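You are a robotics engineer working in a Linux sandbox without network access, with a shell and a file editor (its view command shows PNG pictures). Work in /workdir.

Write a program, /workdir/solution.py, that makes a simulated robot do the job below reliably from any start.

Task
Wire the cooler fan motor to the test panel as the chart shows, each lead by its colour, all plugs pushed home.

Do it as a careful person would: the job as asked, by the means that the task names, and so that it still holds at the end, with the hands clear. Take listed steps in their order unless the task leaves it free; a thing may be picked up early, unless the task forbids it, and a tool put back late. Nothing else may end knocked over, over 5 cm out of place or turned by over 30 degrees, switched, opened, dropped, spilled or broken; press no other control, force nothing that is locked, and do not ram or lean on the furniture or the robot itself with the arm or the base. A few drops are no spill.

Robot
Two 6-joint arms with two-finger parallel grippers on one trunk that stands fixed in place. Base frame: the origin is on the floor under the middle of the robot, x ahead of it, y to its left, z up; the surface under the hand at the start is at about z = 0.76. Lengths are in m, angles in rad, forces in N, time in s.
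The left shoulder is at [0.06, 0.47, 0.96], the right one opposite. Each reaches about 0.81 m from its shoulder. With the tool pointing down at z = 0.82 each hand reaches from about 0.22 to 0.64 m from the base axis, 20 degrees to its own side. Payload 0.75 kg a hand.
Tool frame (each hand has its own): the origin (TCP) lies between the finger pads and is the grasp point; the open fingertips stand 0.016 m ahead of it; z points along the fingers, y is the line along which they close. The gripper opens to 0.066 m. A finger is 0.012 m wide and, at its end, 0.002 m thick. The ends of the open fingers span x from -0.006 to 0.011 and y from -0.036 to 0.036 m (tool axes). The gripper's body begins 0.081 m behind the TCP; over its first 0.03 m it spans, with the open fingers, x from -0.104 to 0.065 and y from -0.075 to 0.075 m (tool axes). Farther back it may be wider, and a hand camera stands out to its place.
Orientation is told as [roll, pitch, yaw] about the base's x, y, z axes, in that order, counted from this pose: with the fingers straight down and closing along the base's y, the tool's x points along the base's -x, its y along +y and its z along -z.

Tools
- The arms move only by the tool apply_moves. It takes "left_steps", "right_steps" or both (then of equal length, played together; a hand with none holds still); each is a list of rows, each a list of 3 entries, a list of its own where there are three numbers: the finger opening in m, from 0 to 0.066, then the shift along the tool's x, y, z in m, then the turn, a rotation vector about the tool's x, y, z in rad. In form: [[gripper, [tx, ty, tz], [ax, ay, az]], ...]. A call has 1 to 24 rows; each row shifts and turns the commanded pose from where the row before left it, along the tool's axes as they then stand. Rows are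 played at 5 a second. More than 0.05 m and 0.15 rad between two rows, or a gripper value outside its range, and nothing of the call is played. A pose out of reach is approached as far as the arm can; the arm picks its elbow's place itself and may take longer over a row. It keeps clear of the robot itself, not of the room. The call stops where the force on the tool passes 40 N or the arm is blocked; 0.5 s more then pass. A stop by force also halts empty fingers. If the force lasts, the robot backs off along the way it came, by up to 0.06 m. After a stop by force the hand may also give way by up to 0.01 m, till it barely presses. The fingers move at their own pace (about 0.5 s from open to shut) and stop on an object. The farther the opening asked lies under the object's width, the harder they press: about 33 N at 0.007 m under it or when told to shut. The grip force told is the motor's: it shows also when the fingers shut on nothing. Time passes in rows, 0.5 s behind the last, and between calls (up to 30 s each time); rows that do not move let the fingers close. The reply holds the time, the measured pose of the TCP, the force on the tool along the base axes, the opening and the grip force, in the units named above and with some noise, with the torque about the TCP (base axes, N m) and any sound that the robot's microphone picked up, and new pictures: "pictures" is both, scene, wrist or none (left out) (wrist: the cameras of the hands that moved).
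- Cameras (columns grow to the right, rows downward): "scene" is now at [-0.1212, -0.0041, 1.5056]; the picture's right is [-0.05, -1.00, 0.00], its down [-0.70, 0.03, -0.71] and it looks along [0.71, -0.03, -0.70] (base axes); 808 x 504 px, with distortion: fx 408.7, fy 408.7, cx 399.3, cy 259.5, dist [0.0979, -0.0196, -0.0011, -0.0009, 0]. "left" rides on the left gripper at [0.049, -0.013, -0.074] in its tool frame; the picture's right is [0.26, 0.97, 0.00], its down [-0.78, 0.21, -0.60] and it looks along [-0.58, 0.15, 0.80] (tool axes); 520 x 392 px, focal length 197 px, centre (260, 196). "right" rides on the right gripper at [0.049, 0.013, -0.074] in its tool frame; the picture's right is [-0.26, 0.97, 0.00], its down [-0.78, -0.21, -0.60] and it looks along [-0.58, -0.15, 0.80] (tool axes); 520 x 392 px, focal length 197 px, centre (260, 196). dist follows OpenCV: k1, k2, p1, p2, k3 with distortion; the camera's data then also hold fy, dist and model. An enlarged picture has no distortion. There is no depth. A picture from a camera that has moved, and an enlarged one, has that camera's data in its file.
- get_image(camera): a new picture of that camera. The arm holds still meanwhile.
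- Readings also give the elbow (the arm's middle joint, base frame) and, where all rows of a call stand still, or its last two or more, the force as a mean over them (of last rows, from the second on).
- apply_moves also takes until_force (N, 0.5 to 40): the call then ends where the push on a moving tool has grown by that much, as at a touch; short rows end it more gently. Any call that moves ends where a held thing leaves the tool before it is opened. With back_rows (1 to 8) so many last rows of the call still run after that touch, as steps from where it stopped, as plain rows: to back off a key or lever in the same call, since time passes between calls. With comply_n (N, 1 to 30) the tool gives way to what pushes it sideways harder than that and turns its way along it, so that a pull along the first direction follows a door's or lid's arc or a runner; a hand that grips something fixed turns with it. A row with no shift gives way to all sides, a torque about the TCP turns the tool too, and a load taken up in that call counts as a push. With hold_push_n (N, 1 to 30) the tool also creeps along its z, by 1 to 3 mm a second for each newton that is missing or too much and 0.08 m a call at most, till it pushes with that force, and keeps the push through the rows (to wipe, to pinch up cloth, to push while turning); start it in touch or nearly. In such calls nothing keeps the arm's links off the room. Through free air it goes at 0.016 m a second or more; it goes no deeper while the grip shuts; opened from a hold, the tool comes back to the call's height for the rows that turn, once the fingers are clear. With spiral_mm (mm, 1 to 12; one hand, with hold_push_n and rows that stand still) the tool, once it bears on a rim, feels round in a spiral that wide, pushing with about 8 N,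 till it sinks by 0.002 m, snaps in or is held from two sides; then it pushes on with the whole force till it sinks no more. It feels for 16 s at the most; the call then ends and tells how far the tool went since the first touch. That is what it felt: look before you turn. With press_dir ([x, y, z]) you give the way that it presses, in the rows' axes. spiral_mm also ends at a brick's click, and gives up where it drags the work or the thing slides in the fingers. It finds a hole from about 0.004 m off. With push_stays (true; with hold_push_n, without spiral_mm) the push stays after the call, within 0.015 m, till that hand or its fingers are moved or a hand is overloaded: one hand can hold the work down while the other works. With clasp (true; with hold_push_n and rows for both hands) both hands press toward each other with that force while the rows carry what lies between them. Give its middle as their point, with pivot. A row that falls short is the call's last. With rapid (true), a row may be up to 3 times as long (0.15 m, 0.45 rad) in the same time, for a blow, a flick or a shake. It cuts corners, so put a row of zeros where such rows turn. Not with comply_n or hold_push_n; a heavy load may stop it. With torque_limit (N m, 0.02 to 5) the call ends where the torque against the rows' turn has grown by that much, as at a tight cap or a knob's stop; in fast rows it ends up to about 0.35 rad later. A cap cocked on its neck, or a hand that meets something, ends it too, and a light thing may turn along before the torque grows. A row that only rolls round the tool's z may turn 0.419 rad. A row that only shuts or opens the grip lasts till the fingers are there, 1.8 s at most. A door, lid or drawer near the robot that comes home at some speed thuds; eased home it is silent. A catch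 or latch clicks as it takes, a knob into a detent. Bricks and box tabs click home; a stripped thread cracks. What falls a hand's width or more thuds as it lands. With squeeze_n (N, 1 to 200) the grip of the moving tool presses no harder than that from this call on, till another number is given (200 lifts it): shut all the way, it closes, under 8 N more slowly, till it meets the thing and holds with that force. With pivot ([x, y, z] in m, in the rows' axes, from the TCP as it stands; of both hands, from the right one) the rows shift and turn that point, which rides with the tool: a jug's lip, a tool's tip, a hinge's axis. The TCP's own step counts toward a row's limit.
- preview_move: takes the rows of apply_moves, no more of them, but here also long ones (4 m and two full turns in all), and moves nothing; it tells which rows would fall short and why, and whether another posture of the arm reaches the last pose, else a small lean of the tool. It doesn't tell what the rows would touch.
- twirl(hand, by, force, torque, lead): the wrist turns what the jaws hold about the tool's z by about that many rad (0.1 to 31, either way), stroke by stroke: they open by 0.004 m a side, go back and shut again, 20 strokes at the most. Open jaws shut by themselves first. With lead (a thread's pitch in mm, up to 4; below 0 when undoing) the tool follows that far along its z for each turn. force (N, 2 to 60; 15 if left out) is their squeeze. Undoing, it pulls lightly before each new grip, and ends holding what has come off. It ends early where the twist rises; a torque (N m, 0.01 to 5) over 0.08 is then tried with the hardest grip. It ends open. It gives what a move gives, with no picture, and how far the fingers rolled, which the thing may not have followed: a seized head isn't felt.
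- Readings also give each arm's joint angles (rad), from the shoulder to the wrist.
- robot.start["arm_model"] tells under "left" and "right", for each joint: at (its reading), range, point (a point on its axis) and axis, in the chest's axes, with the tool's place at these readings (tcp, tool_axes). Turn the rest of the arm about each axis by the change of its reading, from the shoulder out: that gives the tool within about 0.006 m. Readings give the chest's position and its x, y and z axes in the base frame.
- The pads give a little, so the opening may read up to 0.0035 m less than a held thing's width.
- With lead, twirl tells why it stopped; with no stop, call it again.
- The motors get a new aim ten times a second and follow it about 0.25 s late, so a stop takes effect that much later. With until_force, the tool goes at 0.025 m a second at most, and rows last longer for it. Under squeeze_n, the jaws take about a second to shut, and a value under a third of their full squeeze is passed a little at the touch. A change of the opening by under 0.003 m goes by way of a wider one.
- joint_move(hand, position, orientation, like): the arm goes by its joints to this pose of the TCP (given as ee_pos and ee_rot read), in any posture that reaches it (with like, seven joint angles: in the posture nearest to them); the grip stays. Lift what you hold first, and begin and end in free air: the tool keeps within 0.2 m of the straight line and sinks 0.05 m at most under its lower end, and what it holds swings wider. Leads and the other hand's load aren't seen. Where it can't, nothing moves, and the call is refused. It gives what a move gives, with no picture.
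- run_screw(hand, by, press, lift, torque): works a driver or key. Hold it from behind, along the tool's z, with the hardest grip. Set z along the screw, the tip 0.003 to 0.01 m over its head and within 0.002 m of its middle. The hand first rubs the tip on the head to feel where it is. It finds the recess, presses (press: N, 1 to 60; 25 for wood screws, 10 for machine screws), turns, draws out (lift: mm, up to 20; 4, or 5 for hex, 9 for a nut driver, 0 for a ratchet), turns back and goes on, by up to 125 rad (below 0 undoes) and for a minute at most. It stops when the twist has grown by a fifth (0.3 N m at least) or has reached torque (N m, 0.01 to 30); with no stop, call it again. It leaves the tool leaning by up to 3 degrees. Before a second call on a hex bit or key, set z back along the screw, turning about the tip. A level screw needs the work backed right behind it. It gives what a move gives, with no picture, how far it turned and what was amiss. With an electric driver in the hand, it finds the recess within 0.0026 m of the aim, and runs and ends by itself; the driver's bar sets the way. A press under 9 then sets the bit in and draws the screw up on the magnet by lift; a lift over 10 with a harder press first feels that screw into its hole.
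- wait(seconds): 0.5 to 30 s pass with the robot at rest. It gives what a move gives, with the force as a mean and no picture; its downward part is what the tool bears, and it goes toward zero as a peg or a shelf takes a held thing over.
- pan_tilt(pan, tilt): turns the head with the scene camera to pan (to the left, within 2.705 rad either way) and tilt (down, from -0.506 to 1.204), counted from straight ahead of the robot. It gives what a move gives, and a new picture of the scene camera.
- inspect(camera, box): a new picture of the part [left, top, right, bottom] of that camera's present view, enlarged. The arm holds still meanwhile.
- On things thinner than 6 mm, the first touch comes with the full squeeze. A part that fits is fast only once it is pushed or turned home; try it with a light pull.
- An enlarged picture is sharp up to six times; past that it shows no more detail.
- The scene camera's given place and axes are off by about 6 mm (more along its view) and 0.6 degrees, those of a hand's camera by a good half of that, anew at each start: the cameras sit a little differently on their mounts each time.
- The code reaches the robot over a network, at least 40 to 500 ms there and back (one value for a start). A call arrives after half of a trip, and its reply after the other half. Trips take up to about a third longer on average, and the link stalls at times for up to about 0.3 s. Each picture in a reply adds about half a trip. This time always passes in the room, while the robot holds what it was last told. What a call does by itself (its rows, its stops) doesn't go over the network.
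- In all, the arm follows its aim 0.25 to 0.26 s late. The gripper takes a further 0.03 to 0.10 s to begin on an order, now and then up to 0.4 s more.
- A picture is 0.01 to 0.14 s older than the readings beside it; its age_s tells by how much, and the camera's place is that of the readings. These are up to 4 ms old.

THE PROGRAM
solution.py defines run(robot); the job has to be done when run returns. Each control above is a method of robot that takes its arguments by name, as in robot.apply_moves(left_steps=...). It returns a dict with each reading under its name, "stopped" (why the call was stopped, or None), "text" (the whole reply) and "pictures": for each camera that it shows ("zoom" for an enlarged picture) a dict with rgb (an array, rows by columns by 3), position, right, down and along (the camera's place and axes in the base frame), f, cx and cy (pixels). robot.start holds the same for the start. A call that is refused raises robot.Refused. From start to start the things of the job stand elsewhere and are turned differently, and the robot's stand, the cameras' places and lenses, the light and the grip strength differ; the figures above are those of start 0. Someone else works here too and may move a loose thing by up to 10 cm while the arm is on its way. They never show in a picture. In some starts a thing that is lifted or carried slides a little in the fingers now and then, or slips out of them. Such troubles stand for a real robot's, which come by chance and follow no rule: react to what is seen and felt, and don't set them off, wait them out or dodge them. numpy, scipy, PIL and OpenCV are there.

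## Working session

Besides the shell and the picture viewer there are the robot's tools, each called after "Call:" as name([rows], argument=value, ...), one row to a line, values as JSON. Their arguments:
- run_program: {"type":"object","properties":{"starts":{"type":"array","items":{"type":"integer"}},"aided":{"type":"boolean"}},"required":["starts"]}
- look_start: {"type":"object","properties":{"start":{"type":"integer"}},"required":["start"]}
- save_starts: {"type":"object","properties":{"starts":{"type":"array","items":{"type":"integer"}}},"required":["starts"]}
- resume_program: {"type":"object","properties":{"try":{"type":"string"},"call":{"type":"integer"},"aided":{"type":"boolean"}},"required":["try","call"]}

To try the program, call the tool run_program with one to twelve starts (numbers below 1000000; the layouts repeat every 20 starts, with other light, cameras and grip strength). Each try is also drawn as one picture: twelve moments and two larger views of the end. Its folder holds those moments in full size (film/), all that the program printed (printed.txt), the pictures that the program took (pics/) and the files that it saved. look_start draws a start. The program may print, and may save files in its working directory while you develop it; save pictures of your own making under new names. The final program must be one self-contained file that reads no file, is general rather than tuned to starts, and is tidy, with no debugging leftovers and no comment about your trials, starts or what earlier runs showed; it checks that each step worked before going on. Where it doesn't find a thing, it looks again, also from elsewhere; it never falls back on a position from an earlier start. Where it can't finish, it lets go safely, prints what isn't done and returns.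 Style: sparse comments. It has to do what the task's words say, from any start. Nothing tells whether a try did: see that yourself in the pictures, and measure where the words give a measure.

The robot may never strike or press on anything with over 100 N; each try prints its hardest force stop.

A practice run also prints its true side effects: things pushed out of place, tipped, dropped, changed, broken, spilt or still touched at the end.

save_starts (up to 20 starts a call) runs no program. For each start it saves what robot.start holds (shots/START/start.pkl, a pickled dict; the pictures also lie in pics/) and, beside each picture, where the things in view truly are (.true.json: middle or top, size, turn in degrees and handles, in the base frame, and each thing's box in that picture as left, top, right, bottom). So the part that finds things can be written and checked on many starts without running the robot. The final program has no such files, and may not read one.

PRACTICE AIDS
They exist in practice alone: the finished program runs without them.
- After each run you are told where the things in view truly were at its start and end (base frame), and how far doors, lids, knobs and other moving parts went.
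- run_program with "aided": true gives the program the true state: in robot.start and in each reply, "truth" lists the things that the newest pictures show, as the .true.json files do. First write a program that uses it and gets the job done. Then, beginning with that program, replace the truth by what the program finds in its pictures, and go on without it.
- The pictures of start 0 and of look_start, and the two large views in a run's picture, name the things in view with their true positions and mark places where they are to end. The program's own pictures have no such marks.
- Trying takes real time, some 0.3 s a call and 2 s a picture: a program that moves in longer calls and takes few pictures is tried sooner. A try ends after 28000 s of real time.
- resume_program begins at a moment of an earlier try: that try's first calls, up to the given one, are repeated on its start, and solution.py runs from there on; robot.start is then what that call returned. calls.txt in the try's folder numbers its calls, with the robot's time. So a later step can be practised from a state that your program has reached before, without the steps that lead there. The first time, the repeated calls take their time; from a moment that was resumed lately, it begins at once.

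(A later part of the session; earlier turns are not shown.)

Call:
run_program(starts=[121,122,123,129,130,133,134,136,104,131], aided=true)

```text
start 121: the program ran to its end; ended at 721 s after 459 calls; force stops 1, the hardest at 40 N; side effects: none; picture: runs/021_start121/film.png
truly, at the start (base frame, m): red test lead middle [0.325, -0.432, 0.763]; red banana plug middle [0.281, -0.346, 0.766], turned 12.0 degrees; red banana plug middle [0.324, -0.336, 0.766], turned 12.0 degrees; yellow test lead middle [0.333, 0.343, 0.762]; yellow banana plug middle [0.296, 0.206, 0.766], turned -7.0 degrees; yellow banana plug middle [0.34, 0.201, 0.766], turned -7.0 degrees; blue test lead middle [0.454, 0.316, 0.762]; blue banana plug middle [0.439, 0.195, 0.766], turned 2.0 degrees; blue banana plug middle [0.483, 0.198, 0.766], turned 2.0 degrees; black test lead middle [0.45, -0.462, 0.763]; black banana plug middle [0.425, -0.358, 0.766], turned 1.0 degrees; black banana plug middle [0.469, -0.357, 0.766], turned 1.0 degrees; wiring chart middle [0.466, -0.174, 0.926], turned -96.0 degrees; fan test panel middle [0.446, -0.172, 0.797], turned -96.0 degrees; cooler fan motor middle [0.385, 0.053, 0.843], turned -88.0 degrees; binding thread reel middle [0.555, -0.48, 0.785], turned 90.0 degrees
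truly, at the end (base frame, m): red test lead middle [0.272, -0.239, 0.785]; red banana plug middle [0.366, -0.228, 0.802], turned -44.0 degrees; red banana plug middle [0.361, -0.269, 0.802], turned 75.0 degrees; yellow test lead middle [0.244, -0.051, 0.761]; yellow banana plug middle [0.37, -0.186, 0.802], turned -97.0 degrees; yellow banana plug middle [0.339, 0.093, 0.802], turned 145.0 degrees; blue test lead middle [0.253, -0.05, 0.771]; blue banana plug middle [0.373, -0.144, 0.802], turned -98.0 degrees; blue banana plug middle [0.34, 0.053, 0.802], turned 95.0 degrees; black test lead middle [0.267, -0.039, 0.776]; black banana plug middle [0.341, 0.013, 0.802], turned -89.0 degrees; black banana plug middle [0.382, -0.061, 0.802], turned 84.0 degrees; wiring chart middle [0.466, -0.174, 0.926], turned -96.0 degrees; binding thread reel middle [0.555, -0.48, 0.785], turned 90.0 degrees; oil can middle [0.55, -0.61, 0.853], turned 90.0 degrees; fan test panel middle [0.446, -0.172, 0.797], turned -96.0 degrees
the left arm did not get through

start 122: the program ran to its end; ended at 1242 s after 685 calls; force stops 0; side effects: tr yellow lead is still touched; tr blue lead is still touched; picture: runs/021_start122/film.png
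truly, at the start (base frame, m): red test lead middle [0.25, -0.328, 0.763]; red banana plug middle [0.247, -0.231, 0.766], turned -13.0 degrees; red banana plug middle [0.29, -0.24, 0.766], turned -13.0 degrees; yellow test lead middle [0.249, 0.434, 0.762]; yellow banana plug middle [0.243, 0.293, 0.766], turned 6.0 degrees; yellow banana plug middle [0.286, 0.298, 0.766], turned 6.0 degrees; blue test lead middle [0.401, 0.42, 0.762]; blue banana plug middle [0.411, 0.299, 0.766], turned 14.0 degrees; blue banana plug middle [0.453, 0.31, 0.766], turned 14.0 degrees; black test lead middle [0.453, -0.386, 0.763]; black banana plug middle [0.387, -0.303, 0.766], turned 26.0 degrees; black banana plug middle [0.426, -0.284, 0.766], turned 26.0 degrees; wiring chart middle [0.41, -0.084, 0.926], turned -90.0 degrees; cooler fan motor middle [0.376, 0.146, 0.843], turned -88.0 degrees; fan test panel middle [0.391, -0.084, 0.797], turned -90.0 degrees; green motor cover middle [0.575, 0.125, 0.778], turned 90.0 degrees
truly, at the end (base frame, m): red test lead middle [0.247, -0.161, 0.786]; red banana plug middle [0.341, -0.143, 0.802], turned -89.0 degrees; red banana plug middle [0.339, -0.185, 0.802], turned -55.0 degrees; yellow test lead middle [0.226, 0.049, 0.789]; yellow banana plug middle [0.341, -0.101, 0.802], turned -92.0 degrees; yellow banana plug middle [0.337, 0.181, 0.802], turned 119.0 degrees; blue test lead middle [0.237, 0.043, 0.787]; blue banana plug middle [0.343, -0.059, 0.802], turned -92.0 degrees; blue banana plug middle [0.342, 0.141, 0.802], turned 147.0 degrees; black test lead middle [0.261, 0.091, 0.813]; black banana plug middle [0.346, 0.025, 0.802], turned -93.0 degrees; black banana plug middle [0.346, 0.101, 0.802], turned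 -79.0 degrees; oil can middle [0.501, -0.512, 0.853], turned 90.0 degrees; binding thread reel middle [0.505, -0.38, 0.785], turned 90.0 degrees; cooler fan motor middle [0.419, 0.149, 0.843], turned -84.0 degrees; wiring chart middle [0.436, -0.082, 0.926], turned -92.0 degrees
truly, parts that move: grey motor shaft turns from 0 (shut) to 360 (open) degrees: 0.1 at the start, 0.1 to 0.1 on the way, 0.1 at the end
the fingers did not close on the black plug alone
the fingers did not close on the black plug alone
the fingers did not close on the black plug alone

start 123: the program ran to its end; ended at 913 s after 576 calls; force stops 0; side effects: none; picture: runs/021_start123/film.png
truly, at the start (base frame, m): red test lead middle [0.197, -0.325, 0.762]; red banana plug middle [0.238, -0.237, 0.766], turned -42.0 degrees; red banana plug middle [0.272, -0.264, 0.766], turned -39.0 degrees; yellow test lead middle [0.283, 0.377, 0.762]; yellow banana plug middle [0.283, 0.239, 0.766], turned 2.0 degrees; yellow banana plug middle [0.327, 0.241, 0.766], turned 9.0 degrees; blue test lead middle [0.334, 0.434, 0.762]; blue banana plug middle [0.319, 0.313, 0.766], turned 42.0 degrees; blue banana plug middle [0.363, 0.316, 0.766], turned 3.0 degrees; black test lead middle [0.35, -0.357, 0.763]; black banana plug middle [0.371, -0.252, 0.766], turned -24.0 degrees; black banana plug middle [0.411, -0.27, 0.766], turned -24.0 degrees; wiring chart middle [0.41, -0.042, 0.926], turned -100.0 degrees; fan test panel middle [0.39, -0.038, 0.797], turned -100.0 degrees; cooler fan motor middle [0.428, 0.194, 0.843], turned -87.0 degrees; binding thread reel middle [0.505, -0.38, 0.785], turned 90.0 degrees
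truly, at the end (base frame, m): red test lead middle [0.236, -0.109, 0.789]; red banana plug middle [0.323, -0.136, 0.802], turned -98.0 degrees; red banana plug middle [0.329, -0.095, 0.802], turned -51.0 degrees; yellow test lead middle [0.238, 0.09, 0.778]; yellow banana plug middle [0.334, -0.053, 0.802], turned -86.0 degrees; yellow banana plug middle [0.368, 0.231, 0.802], turned -116.0 degrees; blue test lead middle [0.247, 0.103, 0.783]; blue banana plug middle [0.339, -0.011, 0.802], turned 144.0 degrees; blue banana plug middle [0.37, 0.191, 0.802], turned -103.0 degrees; black test lead middle [0.259, 0.123, 0.788]; black banana plug middle [0.37, 0.151, 0.802], turned 176.0 degrees; black banana plug middle [0.351, 0.072, 0.802], turned 82.0 degrees; oil can middle [0.5, -0.51, 0.853], turned 90.0 degrees; binding thread reel middle [0.505, -0.38, 0.785], turned 90.0 degrees; cooler fan motor middle [0.447, 0.194, 0.843], turned -88.0 degrees; blue lead wire middle [0.571, -0.47, 0.761]

start 129: the program ran to its end; ended at 799 s after 499 calls; force stops 0; side effects: none; picture: runs/021_start129/film.png
truly, at the start (base frame, m): red test lead middle [0.298, -0.473, 0.763]; red banana plug middle [0.25, -0.389, 0.766], turned 15.0 degrees; red banana plug middle [0.292, -0.376, 0.766], turned 15.0 degrees; yellow test lead middle [0.295, 0.193, 0.762]; yellow banana plug middle [0.258, 0.057, 0.766], turned -7.0 degrees; yellow banana plug middle [0.302, 0.052, 0.766], turned -7.0 degrees; blue test lead middle [0.42, 0.378, 0.762]; blue banana plug middle [0.389, 0.261, 0.766], turned -6.0 degrees; blue banana plug middle [0.432, 0.257, 0.766], turned -6.0 degrees; black test lead middle [0.389, -0.45, 0.763]; black banana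 plug middle [0.415, -0.347, 0.766], turned -27.0 degrees; black banana plug middle [0.455, -0.367, 0.766], turned -27.0 degrees; wiring chart middle [0.41, -0.147, 0.926], turned -85.0 degrees; cooler fan motor middle [0.406, 0.088, 0.843], turned -102.0 degrees; fan test panel middle [0.39, -0.148, 0.797], turned -85.0 degrees; binding thread reel middle [0.505, -0.48, 0.785], turned 90.0 degrees
truly, at the end (base frame, m): red test lead middle [0.262, -0.241, 0.785]; red banana plug middle [0.353, -0.211, 0.802], turned -83.0 degrees; red banana plug middle [0.356, -0.253, 0.801], turned 45.0 degrees; yellow test lead middle [0.251, -0.008, 0.78]; yellow banana plug middle [0.348, -0.169, 0.802], turned -100.0 degrees; yellow banana plug middle [0.372, 0.136, 0.802], turned -167.0 degrees; blue test lead middle [0.258, 0.004, 0.791]; blue banana plug middle [0.346, -0.127, 0.802], turned -86.0 degrees; blue banana plug middle [0.363, 0.097, 0.802], turned -6.0 degrees; black test lead middle [0.247, 0.012, 0.79]; black banana plug middle [0.355, 0.058, 0.802], turned -108.0 degrees; black banana plug middle [0.339, -0.044, 0.802], turned 40.0 degrees; binding thread reel middle [0.505, -0.48, 0.785], turned 90.0 degrees; oil can middle [0.5, -0.61, 0.853], turned 90.0 degrees; wiring chart middle [0.437, -0.141, 0.926], turned -85.0 degrees; fan test panel middle [0.422, -0.142, 0.797], turned -85.0 degrees
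truly, parts that move: grey motor shaft turns from 0 (shut) to 360 (open) degrees: 0.1 at the start, 0.1 to 0.1 on the way, 0.1 at the end

start 130: the program ran to its end; ended at 1247 s after 646 calls; force stops 0; side effects: none; picture: runs/021_start130/film.png
truly, at the start (base frame, m): red test lead middle [0.319, -0.45, 0.763]; red banana plug middle [0.285, -0.358, 0.766], turned 6.0 degrees; red banana plug middle [0.328, -0.353, 0.766], turned 6.0 degrees; yellow test lead middle [0.292, 0.259, 0.762]; yellow banana plug middle [0.223, 0.136, 0.766], turned -21.0 degrees; yellow banana plug middle [0.265, 0.12, 0.766], turned -21.0 degrees; blue test lead middle [0.471, 0.415, 0.762]; blue banana plug middle [0.403, 0.32, 0.766], turned -35.0 degrees; blue banana plug middle [0.439, 0.295, 0.766], turned -35.0 degrees; black test lead middle [0.456, -0.461, 0.763]; black banana plug middle [0.458, -0.357, 0.766], turned -9.0 degrees; black banana plug middle [0.501, -0.363, 0.766], turned -8.0 degrees; wiring chart middle [0.426, -0.11, 0.926], turned -86.0 degrees; fan test panel middle [0.407, -0.112, 0.797], turned -86.0 degrees; cooler fan motor middle [0.401, 0.117, 0.843], turned -95.0 degrees; binding thread reel middle [0.505, -0.43, 0.785], turned 90.0 degrees
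truly, at the end (base frame, m): red test lead middle [0.261, -0.197, 0.785]; red banana plug middle [0.353, -0.174, 0.802], turned -85.0 degrees; red banana plug middle [0.354, -0.216, 0.802], turned 36.0 degrees; yellow test lead middle [0.25, 0.032, 0.796]; yellow banana plug middle [0.353, -0.132, 0.802], turned -88.0 degrees; yellow banana plug middle [0.364, 0.166, 0.802], turned -102.0 degrees; blue test lead middle [0.259, 0.037, 0.793]; blue banana plug middle [0.352, -0.09, 0.802], turned -89.0 degrees; blue banana plug middle [0.358, 0.126, 0.802], turned -114.0 degrees; black test lead middle [0.25, 0.045, 0.79]; black banana plug middle [0.353, 0.087, 0.802], turned -57.0 degrees; black banana plug middle [0.35, -0.006, 0.802], turned 90.0 degrees; oil can middle [0.5, -0.56, 0.853], turned 90.0 degrees; binding thread reel middle [0.504, -0.431, 0.785], turned 91.0 degrees; wiring chart middle [0.444, -0.11, 0.926], turned -89.0 degrees; blue lead wire middle [0.571, -0.52, 0.761]
truly, parts that move: grey motor shaft turns from 0 (shut) to 360 (open) degrees: 0.1 at the start, 0.1 to 0.1 on the way, 0.1 at the end
the blue plug sits badly in the fingers

start 133: the program ran to its end; ended at 858 s after 556 calls; force stops 0; side effects: none; picture: runs/021_start133/film.png
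truly, at the start (base frame, m): red test lead middle [0.274, -0.39, 0.763]; red banana plug middle [0.269, -0.293, 0.766], turned -12.0 degrees; red banana plug middle [0.312, -0.301, 0.766], turned -12.0 degrees; yellow test lead middle [0.305, 0.463, 0.762]; yellow banana plug middle [0.258, 0.33, 0.766], turned -11.0 degrees; yellow banana plug middle [0.301, 0.322, 0.766], turned -11.0 degrees; blue test lead middle [0.429, 0.456, 0.762]; blue banana plug middle [0.407, 0.336, 0.766], turned -1.0 degrees; blue banana plug middle [0.451, 0.336, 0.766], turned -1.0 degrees; black test lead middle [0.373, -0.346, 0.763]; black banana plug middle [0.363, -0.24, 0.766], turned -8.0 degrees; black banana plug middle [0.407, -0.245, 0.766], turned -8.0 degrees; wiring chart middle [0.426, -0.037, 0.926], turned -86.0 degrees; cooler fan motor middle [0.4, 0.204, 0.843], turned -84.0 degrees; fan test panel middle [0.406, -0.038, 0.797], turned -86.0 degrees; green motor cover middle [0.575, 0.125, 0.778], turned 90.0 degrees
truly, at the end (base frame, m): red test lead middle [0.252, -0.123, 0.785]; red banana plug middle [0.344, -0.1, 0.802], turned -85.0 degrees; red banana plug middle [0.344, -0.142, 0.802], turned 58.0 degrees; yellow test lead middle [0.233, 0.094, 0.785]; yellow banana plug middle [0.344, -0.058, 0.802], turned -90.0 degrees; yellow banana plug middle [0.35, 0.241, 0.802], turned 139.0 degrees; blue test lead middle [0.245, 0.089, 0.779]; blue banana plug middle [0.344, -0.016, 0.802], turned -92.0 degrees; blue banana plug middle [0.354, 0.201, 0.802], turned -134.0 degrees; black test lead middle [0.274, 0.141, 0.793]; black banana plug middle [0.343, 0.069, 0.802], turned 90.0 degrees; black banana plug middle [0.357, 0.161, 0.802], turned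 95.0 degrees; oil can middle [0.5, -0.51, 0.853], turned 90.0 degrees; binding thread reel middle [0.505, -0.38, 0.785], turned 90.0 degrees; cooler fan motor middle [0.431, 0.208, 0.843], turned -85.0 degrees; blue lead wire middle [0.571, -0.47, 0.761]
truly, parts that move: grey motor shaft turns from 0 (shut) to 360 (open) degrees: 0.1 at the start, 0.1 to 0.1 on the way, 0.1 at the end
another lead lies across the black plug

start 134: the program ran to its end; ended at 789 s after 499 calls; force stops 1, the hardest at 40 N; side effects: none; picture: runs/021_start134/film.png
truly, at the start (base frame, m): red test lead middle [0.286, -0.412, 0.763]; red banana plug middle [0.244, -0.324, 0.766], turned 11.0 degrees; red banana plug middle [0.287, -0.315, 0.766], turned 11.0 degrees; yellow test lead middle [0.242, 0.371, 0.762]; yellow banana plug middle [0.226, 0.23, 0.766], turned 1.0 degrees; yellow banana plug middle [0.27, 0.232, 0.766], turned 1.0 degrees; blue test lead middle [0.42, 0.415, 0.762]; blue banana plug middle [0.356, 0.312, 0.766], turned -23.0 degrees; blue banana plug middle [0.397, 0.295, 0.766], turned -23.0 degrees; black test lead middle [0.416, -0.397, 0.763]; black banana plug middle [0.376, -0.298, 0.766], turned 8.0 degrees; black banana plug middle [0.42, -0.29, 0.766], turned 9.0 degrees; cooler fan motor middle [0.389, 0.135, 0.843], turned -87.0 degrees; wiring chart middle [0.427, -0.101, 0.926], turned -90.0 degrees; fan test panel middle [0.407, -0.101, 0.797], turned -90.0 degrees; green motor cover middle [0.575, 0.075, 0.778], turned 90.0 degrees
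truly, at the end (base frame, m): red test lead middle [0.256, -0.183, 0.785]; red banana plug middle [0.348, -0.163, 0.802], turned 44.0 degrees; red banana plug middle [0.349, -0.205, 0.802], turned 65.0 degrees; yellow test lead middle [0.232, 0.026, 0.786]; yellow banana plug middle [0.349, -0.121, 0.802], turned -90.0 degrees; yellow banana plug middle [0.341, 0.174, 0.802], turned 138.0 degrees; blue test lead middle [0.244, 0.038, 0.793]; blue banana plug middle [0.349, -0.079, 0.802], turned -90.0 degrees; blue banana plug middle [0.344, 0.135, 0.802], turned -99.0 degrees; black test lead middle [0.246, 0.045, 0.787]; black banana plug middle [0.345, 0.095, 0.802], turned -89.0 degrees; black banana plug middle [0.35, 0.005, 0.802], turned 89.0 degrees; oil can middle [0.5, -0.56, 0.853], turned 90.0 degrees; binding thread reel middle [0.505, -0.43, 0.785], turned 90.0 degrees; wiring chart middle [0.442, -0.1, 0.926], turned -90.0 degrees; cooler fan motor middle [0.421, 0.138, 0.843], turned -88.0 degrees

start 136: the program ran to its end; ended at 808 s after 463 calls; force stops 0; side effects: none; picture: runs/021_start136/film.png
truly, at the start (base frame, m): red test lead middle [0.301, -0.483, 0.763]; red banana plug middle [0.269, -0.391, 0.766], turned 5.0 degrees; red banana plug middle [0.312, -0.386, 0.766], turned 5.0 degrees; yellow test lead middle [0.212, 0.294, 0.762]; yellow banana plug middle [0.267, 0.163, 0.766], turned -148.0 degrees; yellow banana plug middle [0.305, 0.187, 0.766], turned -137.0 degrees; blue test lead middle [0.465, 0.359, 0.762]; blue banana plug middle [0.413, 0.249, 0.766], turned -16.0 degrees; blue banana plug middle [0.455, 0.238, 0.766], turned -16.0 degrees; black test lead middle [0.457, -0.469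, 0.763]; black banana plug middle [0.402, -0.38, 0.766], turned 23.0 degrees; black banana plug middle [0.442, -0.363, 0.766], turned 23.0 degrees; wiring chart middle [0.426, -0.159, 0.926], turned -86.0 degrees; cooler fan motor middle [0.4, 0.069, 0.843], turned -94.0 degrees; fan test panel middle [0.407, -0.161, 0.797], turned -86.0 degrees; binding thread reel middle [0.505, -0.48, 0.785], turned 90.0 degrees
truly, at the end (base frame, m): red test lead middle [0.26, -0.246, 0.785]; red banana plug middle [0.352, -0.223, 0.802], turned -86.0 degrees; red banana plug middle [0.353, -0.265, 0.802], turned -43.0 degrees; yellow test lead middle [0.249, -0.02, 0.797]; yellow banana plug middle [0.351, -0.181, 0.802], turned -83.0 degrees; yellow banana plug middle [0.363, 0.112, 0.802], turned 87.0 degrees; blue test lead middle [0.255, -0.016, 0.793]; blue banana plug middle [0.351, -0.139, 0.802], turned -89.0 degrees; blue banana plug middle [0.361, 0.072, 0.802], turned -93.0 degrees; black test lead middle [0.252, -0.009, 0.788]; black banana plug middle [0.359, 0.033, 0.802], turned -67.0 degrees; black banana plug middle [0.349, -0.055, 0.802], turned 72.0 degrees; wiring chart middle [0.443, -0.158, 0.926], turned -89.0 degrees; binding thread reel middle [0.505, -0.48, 0.785], turned 90.0 degrees; oil can middle [0.5, -0.61, 0.853], turned 90.0 degrees; fan test panel middle [0.425, -0.159, 0.797], turned -89.0 degrees
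truly, parts that move: grey motor shaft turns from 0 (shut) to 360 (open) degrees: 0.1 at the start, 0.1 to 0.1 on the way, 0.1 at the end

start 104: the program ran to its end; ended at 645 s after 424 calls; force stops 0; side effects: none; picture: runs/021_start104/film.png
truly, at the start (base frame, m): red test lead middle [0.422, -0.425, 0.763]; red banana plug middle [0.396, -0.332, 0.766], turned 1.0 degrees; red banana plug middle [0.44, -0.33, 0.766], turned 1.0 degrees; yellow test lead middle [0.501, 0.351, 0.762]; yellow banana plug middle [0.415, 0.238, 0.766], turned -28.0 degrees; yellow banana plug middle [0.453, 0.217, 0.766], turned -29.0 degrees; blue test lead middle [0.384, 0.242, 0.765]; blue banana plug middle [0.406, 0.123, 0.766], turned 21.0 degrees; blue banana plug middle [0.446, 0.141, 0.766], turned 21.0 degrees; black test lead middle [0.608, -0.461, 0.763]; black banana plug middle [0.559, -0.369, 0.766], turned 21.0 degrees; black banana plug middle [0.6, -0.353, 0.766], turned 21.0 degrees; wiring chart middle [0.574, -0.14, 0.926], turned -96.0 degrees; fan test panel middle [0.554, -0.138, 0.797], turned -96.0 degrees; cooler fan motor middle [0.569, 0.1, 0.843], turned -94.0 degrees
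truly, at the end (base frame, m): red test lead middle [0.378, -0.203, 0.786]; red banana plug middle [0.472, -0.192, 0.802], turned -92.0 degrees; red banana plug middle [0.469, -0.234, 0.802], turned -43.0 degrees; yellow test lead middle [0.373, 0.008, 0.774]; yellow banana plug middle [0.478, -0.151, 0.802], turned -97.0 degrees; yellow banana plug middle [0.495, 0.145, 0.802], turned -105.0 degrees; blue test lead middle [0.383, 0.016, 0.788]; blue banana plug middle [0.481, -0.109, 0.802], turned -96.0 degrees; blue banana plug middle [0.492, 0.105, 0.802], turned -104.0 degrees; black test lead middle [0.39, 0.029, 0.787]; black banana plug middle [0.489, 0.065, 0.802], turned 122.0 degrees; black banana plug middle [0.492, -0.026, 0.802], turned 83.0 degrees
the yellow plug sits badly in the fingers

start 131: the program ran to its end; ended at 630 s after 375 calls; force stops 0; side effects: none; picture: runs/021_start131/film.png
truly, at the start (base frame, m): red test lead middle [0.333, -0.4, 0.763]; red banana plug middle [0.279, -0.319, 0.766], turned 19.0 degrees; red banana plug middle [0.32, -0.304, 0.766], turned 19.0 degrees; yellow test lead middle [0.298, 0.283, 0.762]; yellow banana plug middle [0.273, 0.144, 0.766], turned -2.0 degrees; yellow banana plug middle [0.317, 0.143, 0.766], turned -2.0 degrees; blue test lead middle [0.451, 0.412, 0.762]; blue banana plug middle [0.387, 0.308, 0.766], turned -22.0 degrees; blue banana plug middle [0.428, 0.292, 0.766], turned -22.0 degrees; black test lead middle [0.556, -0.427, 0.763]; black banana plug middle [0.487, -0.347, 0.766], turned 27.0 degrees; black banana plug middle [0.525, -0.326, 0.766], turned 27.0 degrees; wiring chart middle [0.497, -0.129, 0.926], turned -89.0 degrees;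 cooler fan motor middle [0.442, 0.109, 0.843], turned -86.0 degrees; fan test panel middle [0.478, -0.13, 0.797], turned -89.0 degrees; green motor cover middle [0.625, 0.075, 0.778], turned 90.0 degrees
truly, at the end (base frame, m): red test lead middle [0.311, -0.218, 0.785]; red banana plug middle [0.403, -0.194, 0.802], turned -85.0 degrees; red banana plug middle [0.404, -0.236, 0.802], turned -83.0 degrees; yellow test lead middle [0.293, -0.011, 0.78]; yellow banana plug middle [0.362, 0.143, 0.802], turned 115.0 degrees; yellow banana plug middle [0.403, -0.152, 0.802], turned -111.0 degrees; blue test lead middle [0.28, -0.013, 0.778]; blue banana plug middle [0.402, -0.11, 0.802], turned -174.0 degrees; blue banana plug middle [0.365, 0.103, 0.802], turned 171.0 degrees; black test lead middle [0.287, 0.002, 0.781]; black banana plug middle [0.368, 0.063, 0.802], turned -103.0 degrees; black banana plug middle [0.4, -0.026, 0.802], turned 80.0 degrees; oil can middle [0.55, -0.56, 0.853], turned 90.0 degrees; binding thread reel middle [0.555, -0.43, 0.785], turned 90.0 degrees; wiring chart middle [0.497, -0.129, 0.926], turned -89.0 degrees
```

```bash
cd /workdir; ls; wc -l src/*; ls runs | tail -15; grep "LEAD\|UNITS" runs/021_start122/trace.txt | cut -c1-260
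```

```text
__pycache__
dev
pics
runs
shots
solution.py
src
src_014
src_015
src_016
src_018
src_019
src_020
src_021
start0
tools_view.py
tools_view2.py
  360 src/a_base.py
  339 src/b_vision.py
  286 src/c_motion.py
  338 src/d_plan.py
  434 src/e_job.py
 1757 total
020_start110
020_start113
020_start114
020_start115
020_start116
021_start104
021_start121
021_start122
021_start123
021_start129
021_start130
021_start131
021_start133
021_start134
021_start136
 685   UNITS coo(419,149|-84)
 685   LEAD red (193,-178,11) (193,-145,9) (315,-184,42) (317,-142,42)
 685   LEAD yel (208,142,55) (243,-60,38) (314,178,42) (317,-100,42)
 685   LEAD blu (174,70,11) (181,29,-3) (318,138,41) (319,-58,42)
 685   LEAD bla (204,114,63) (207,117,52) (322,26,42) (322,99,42)
```

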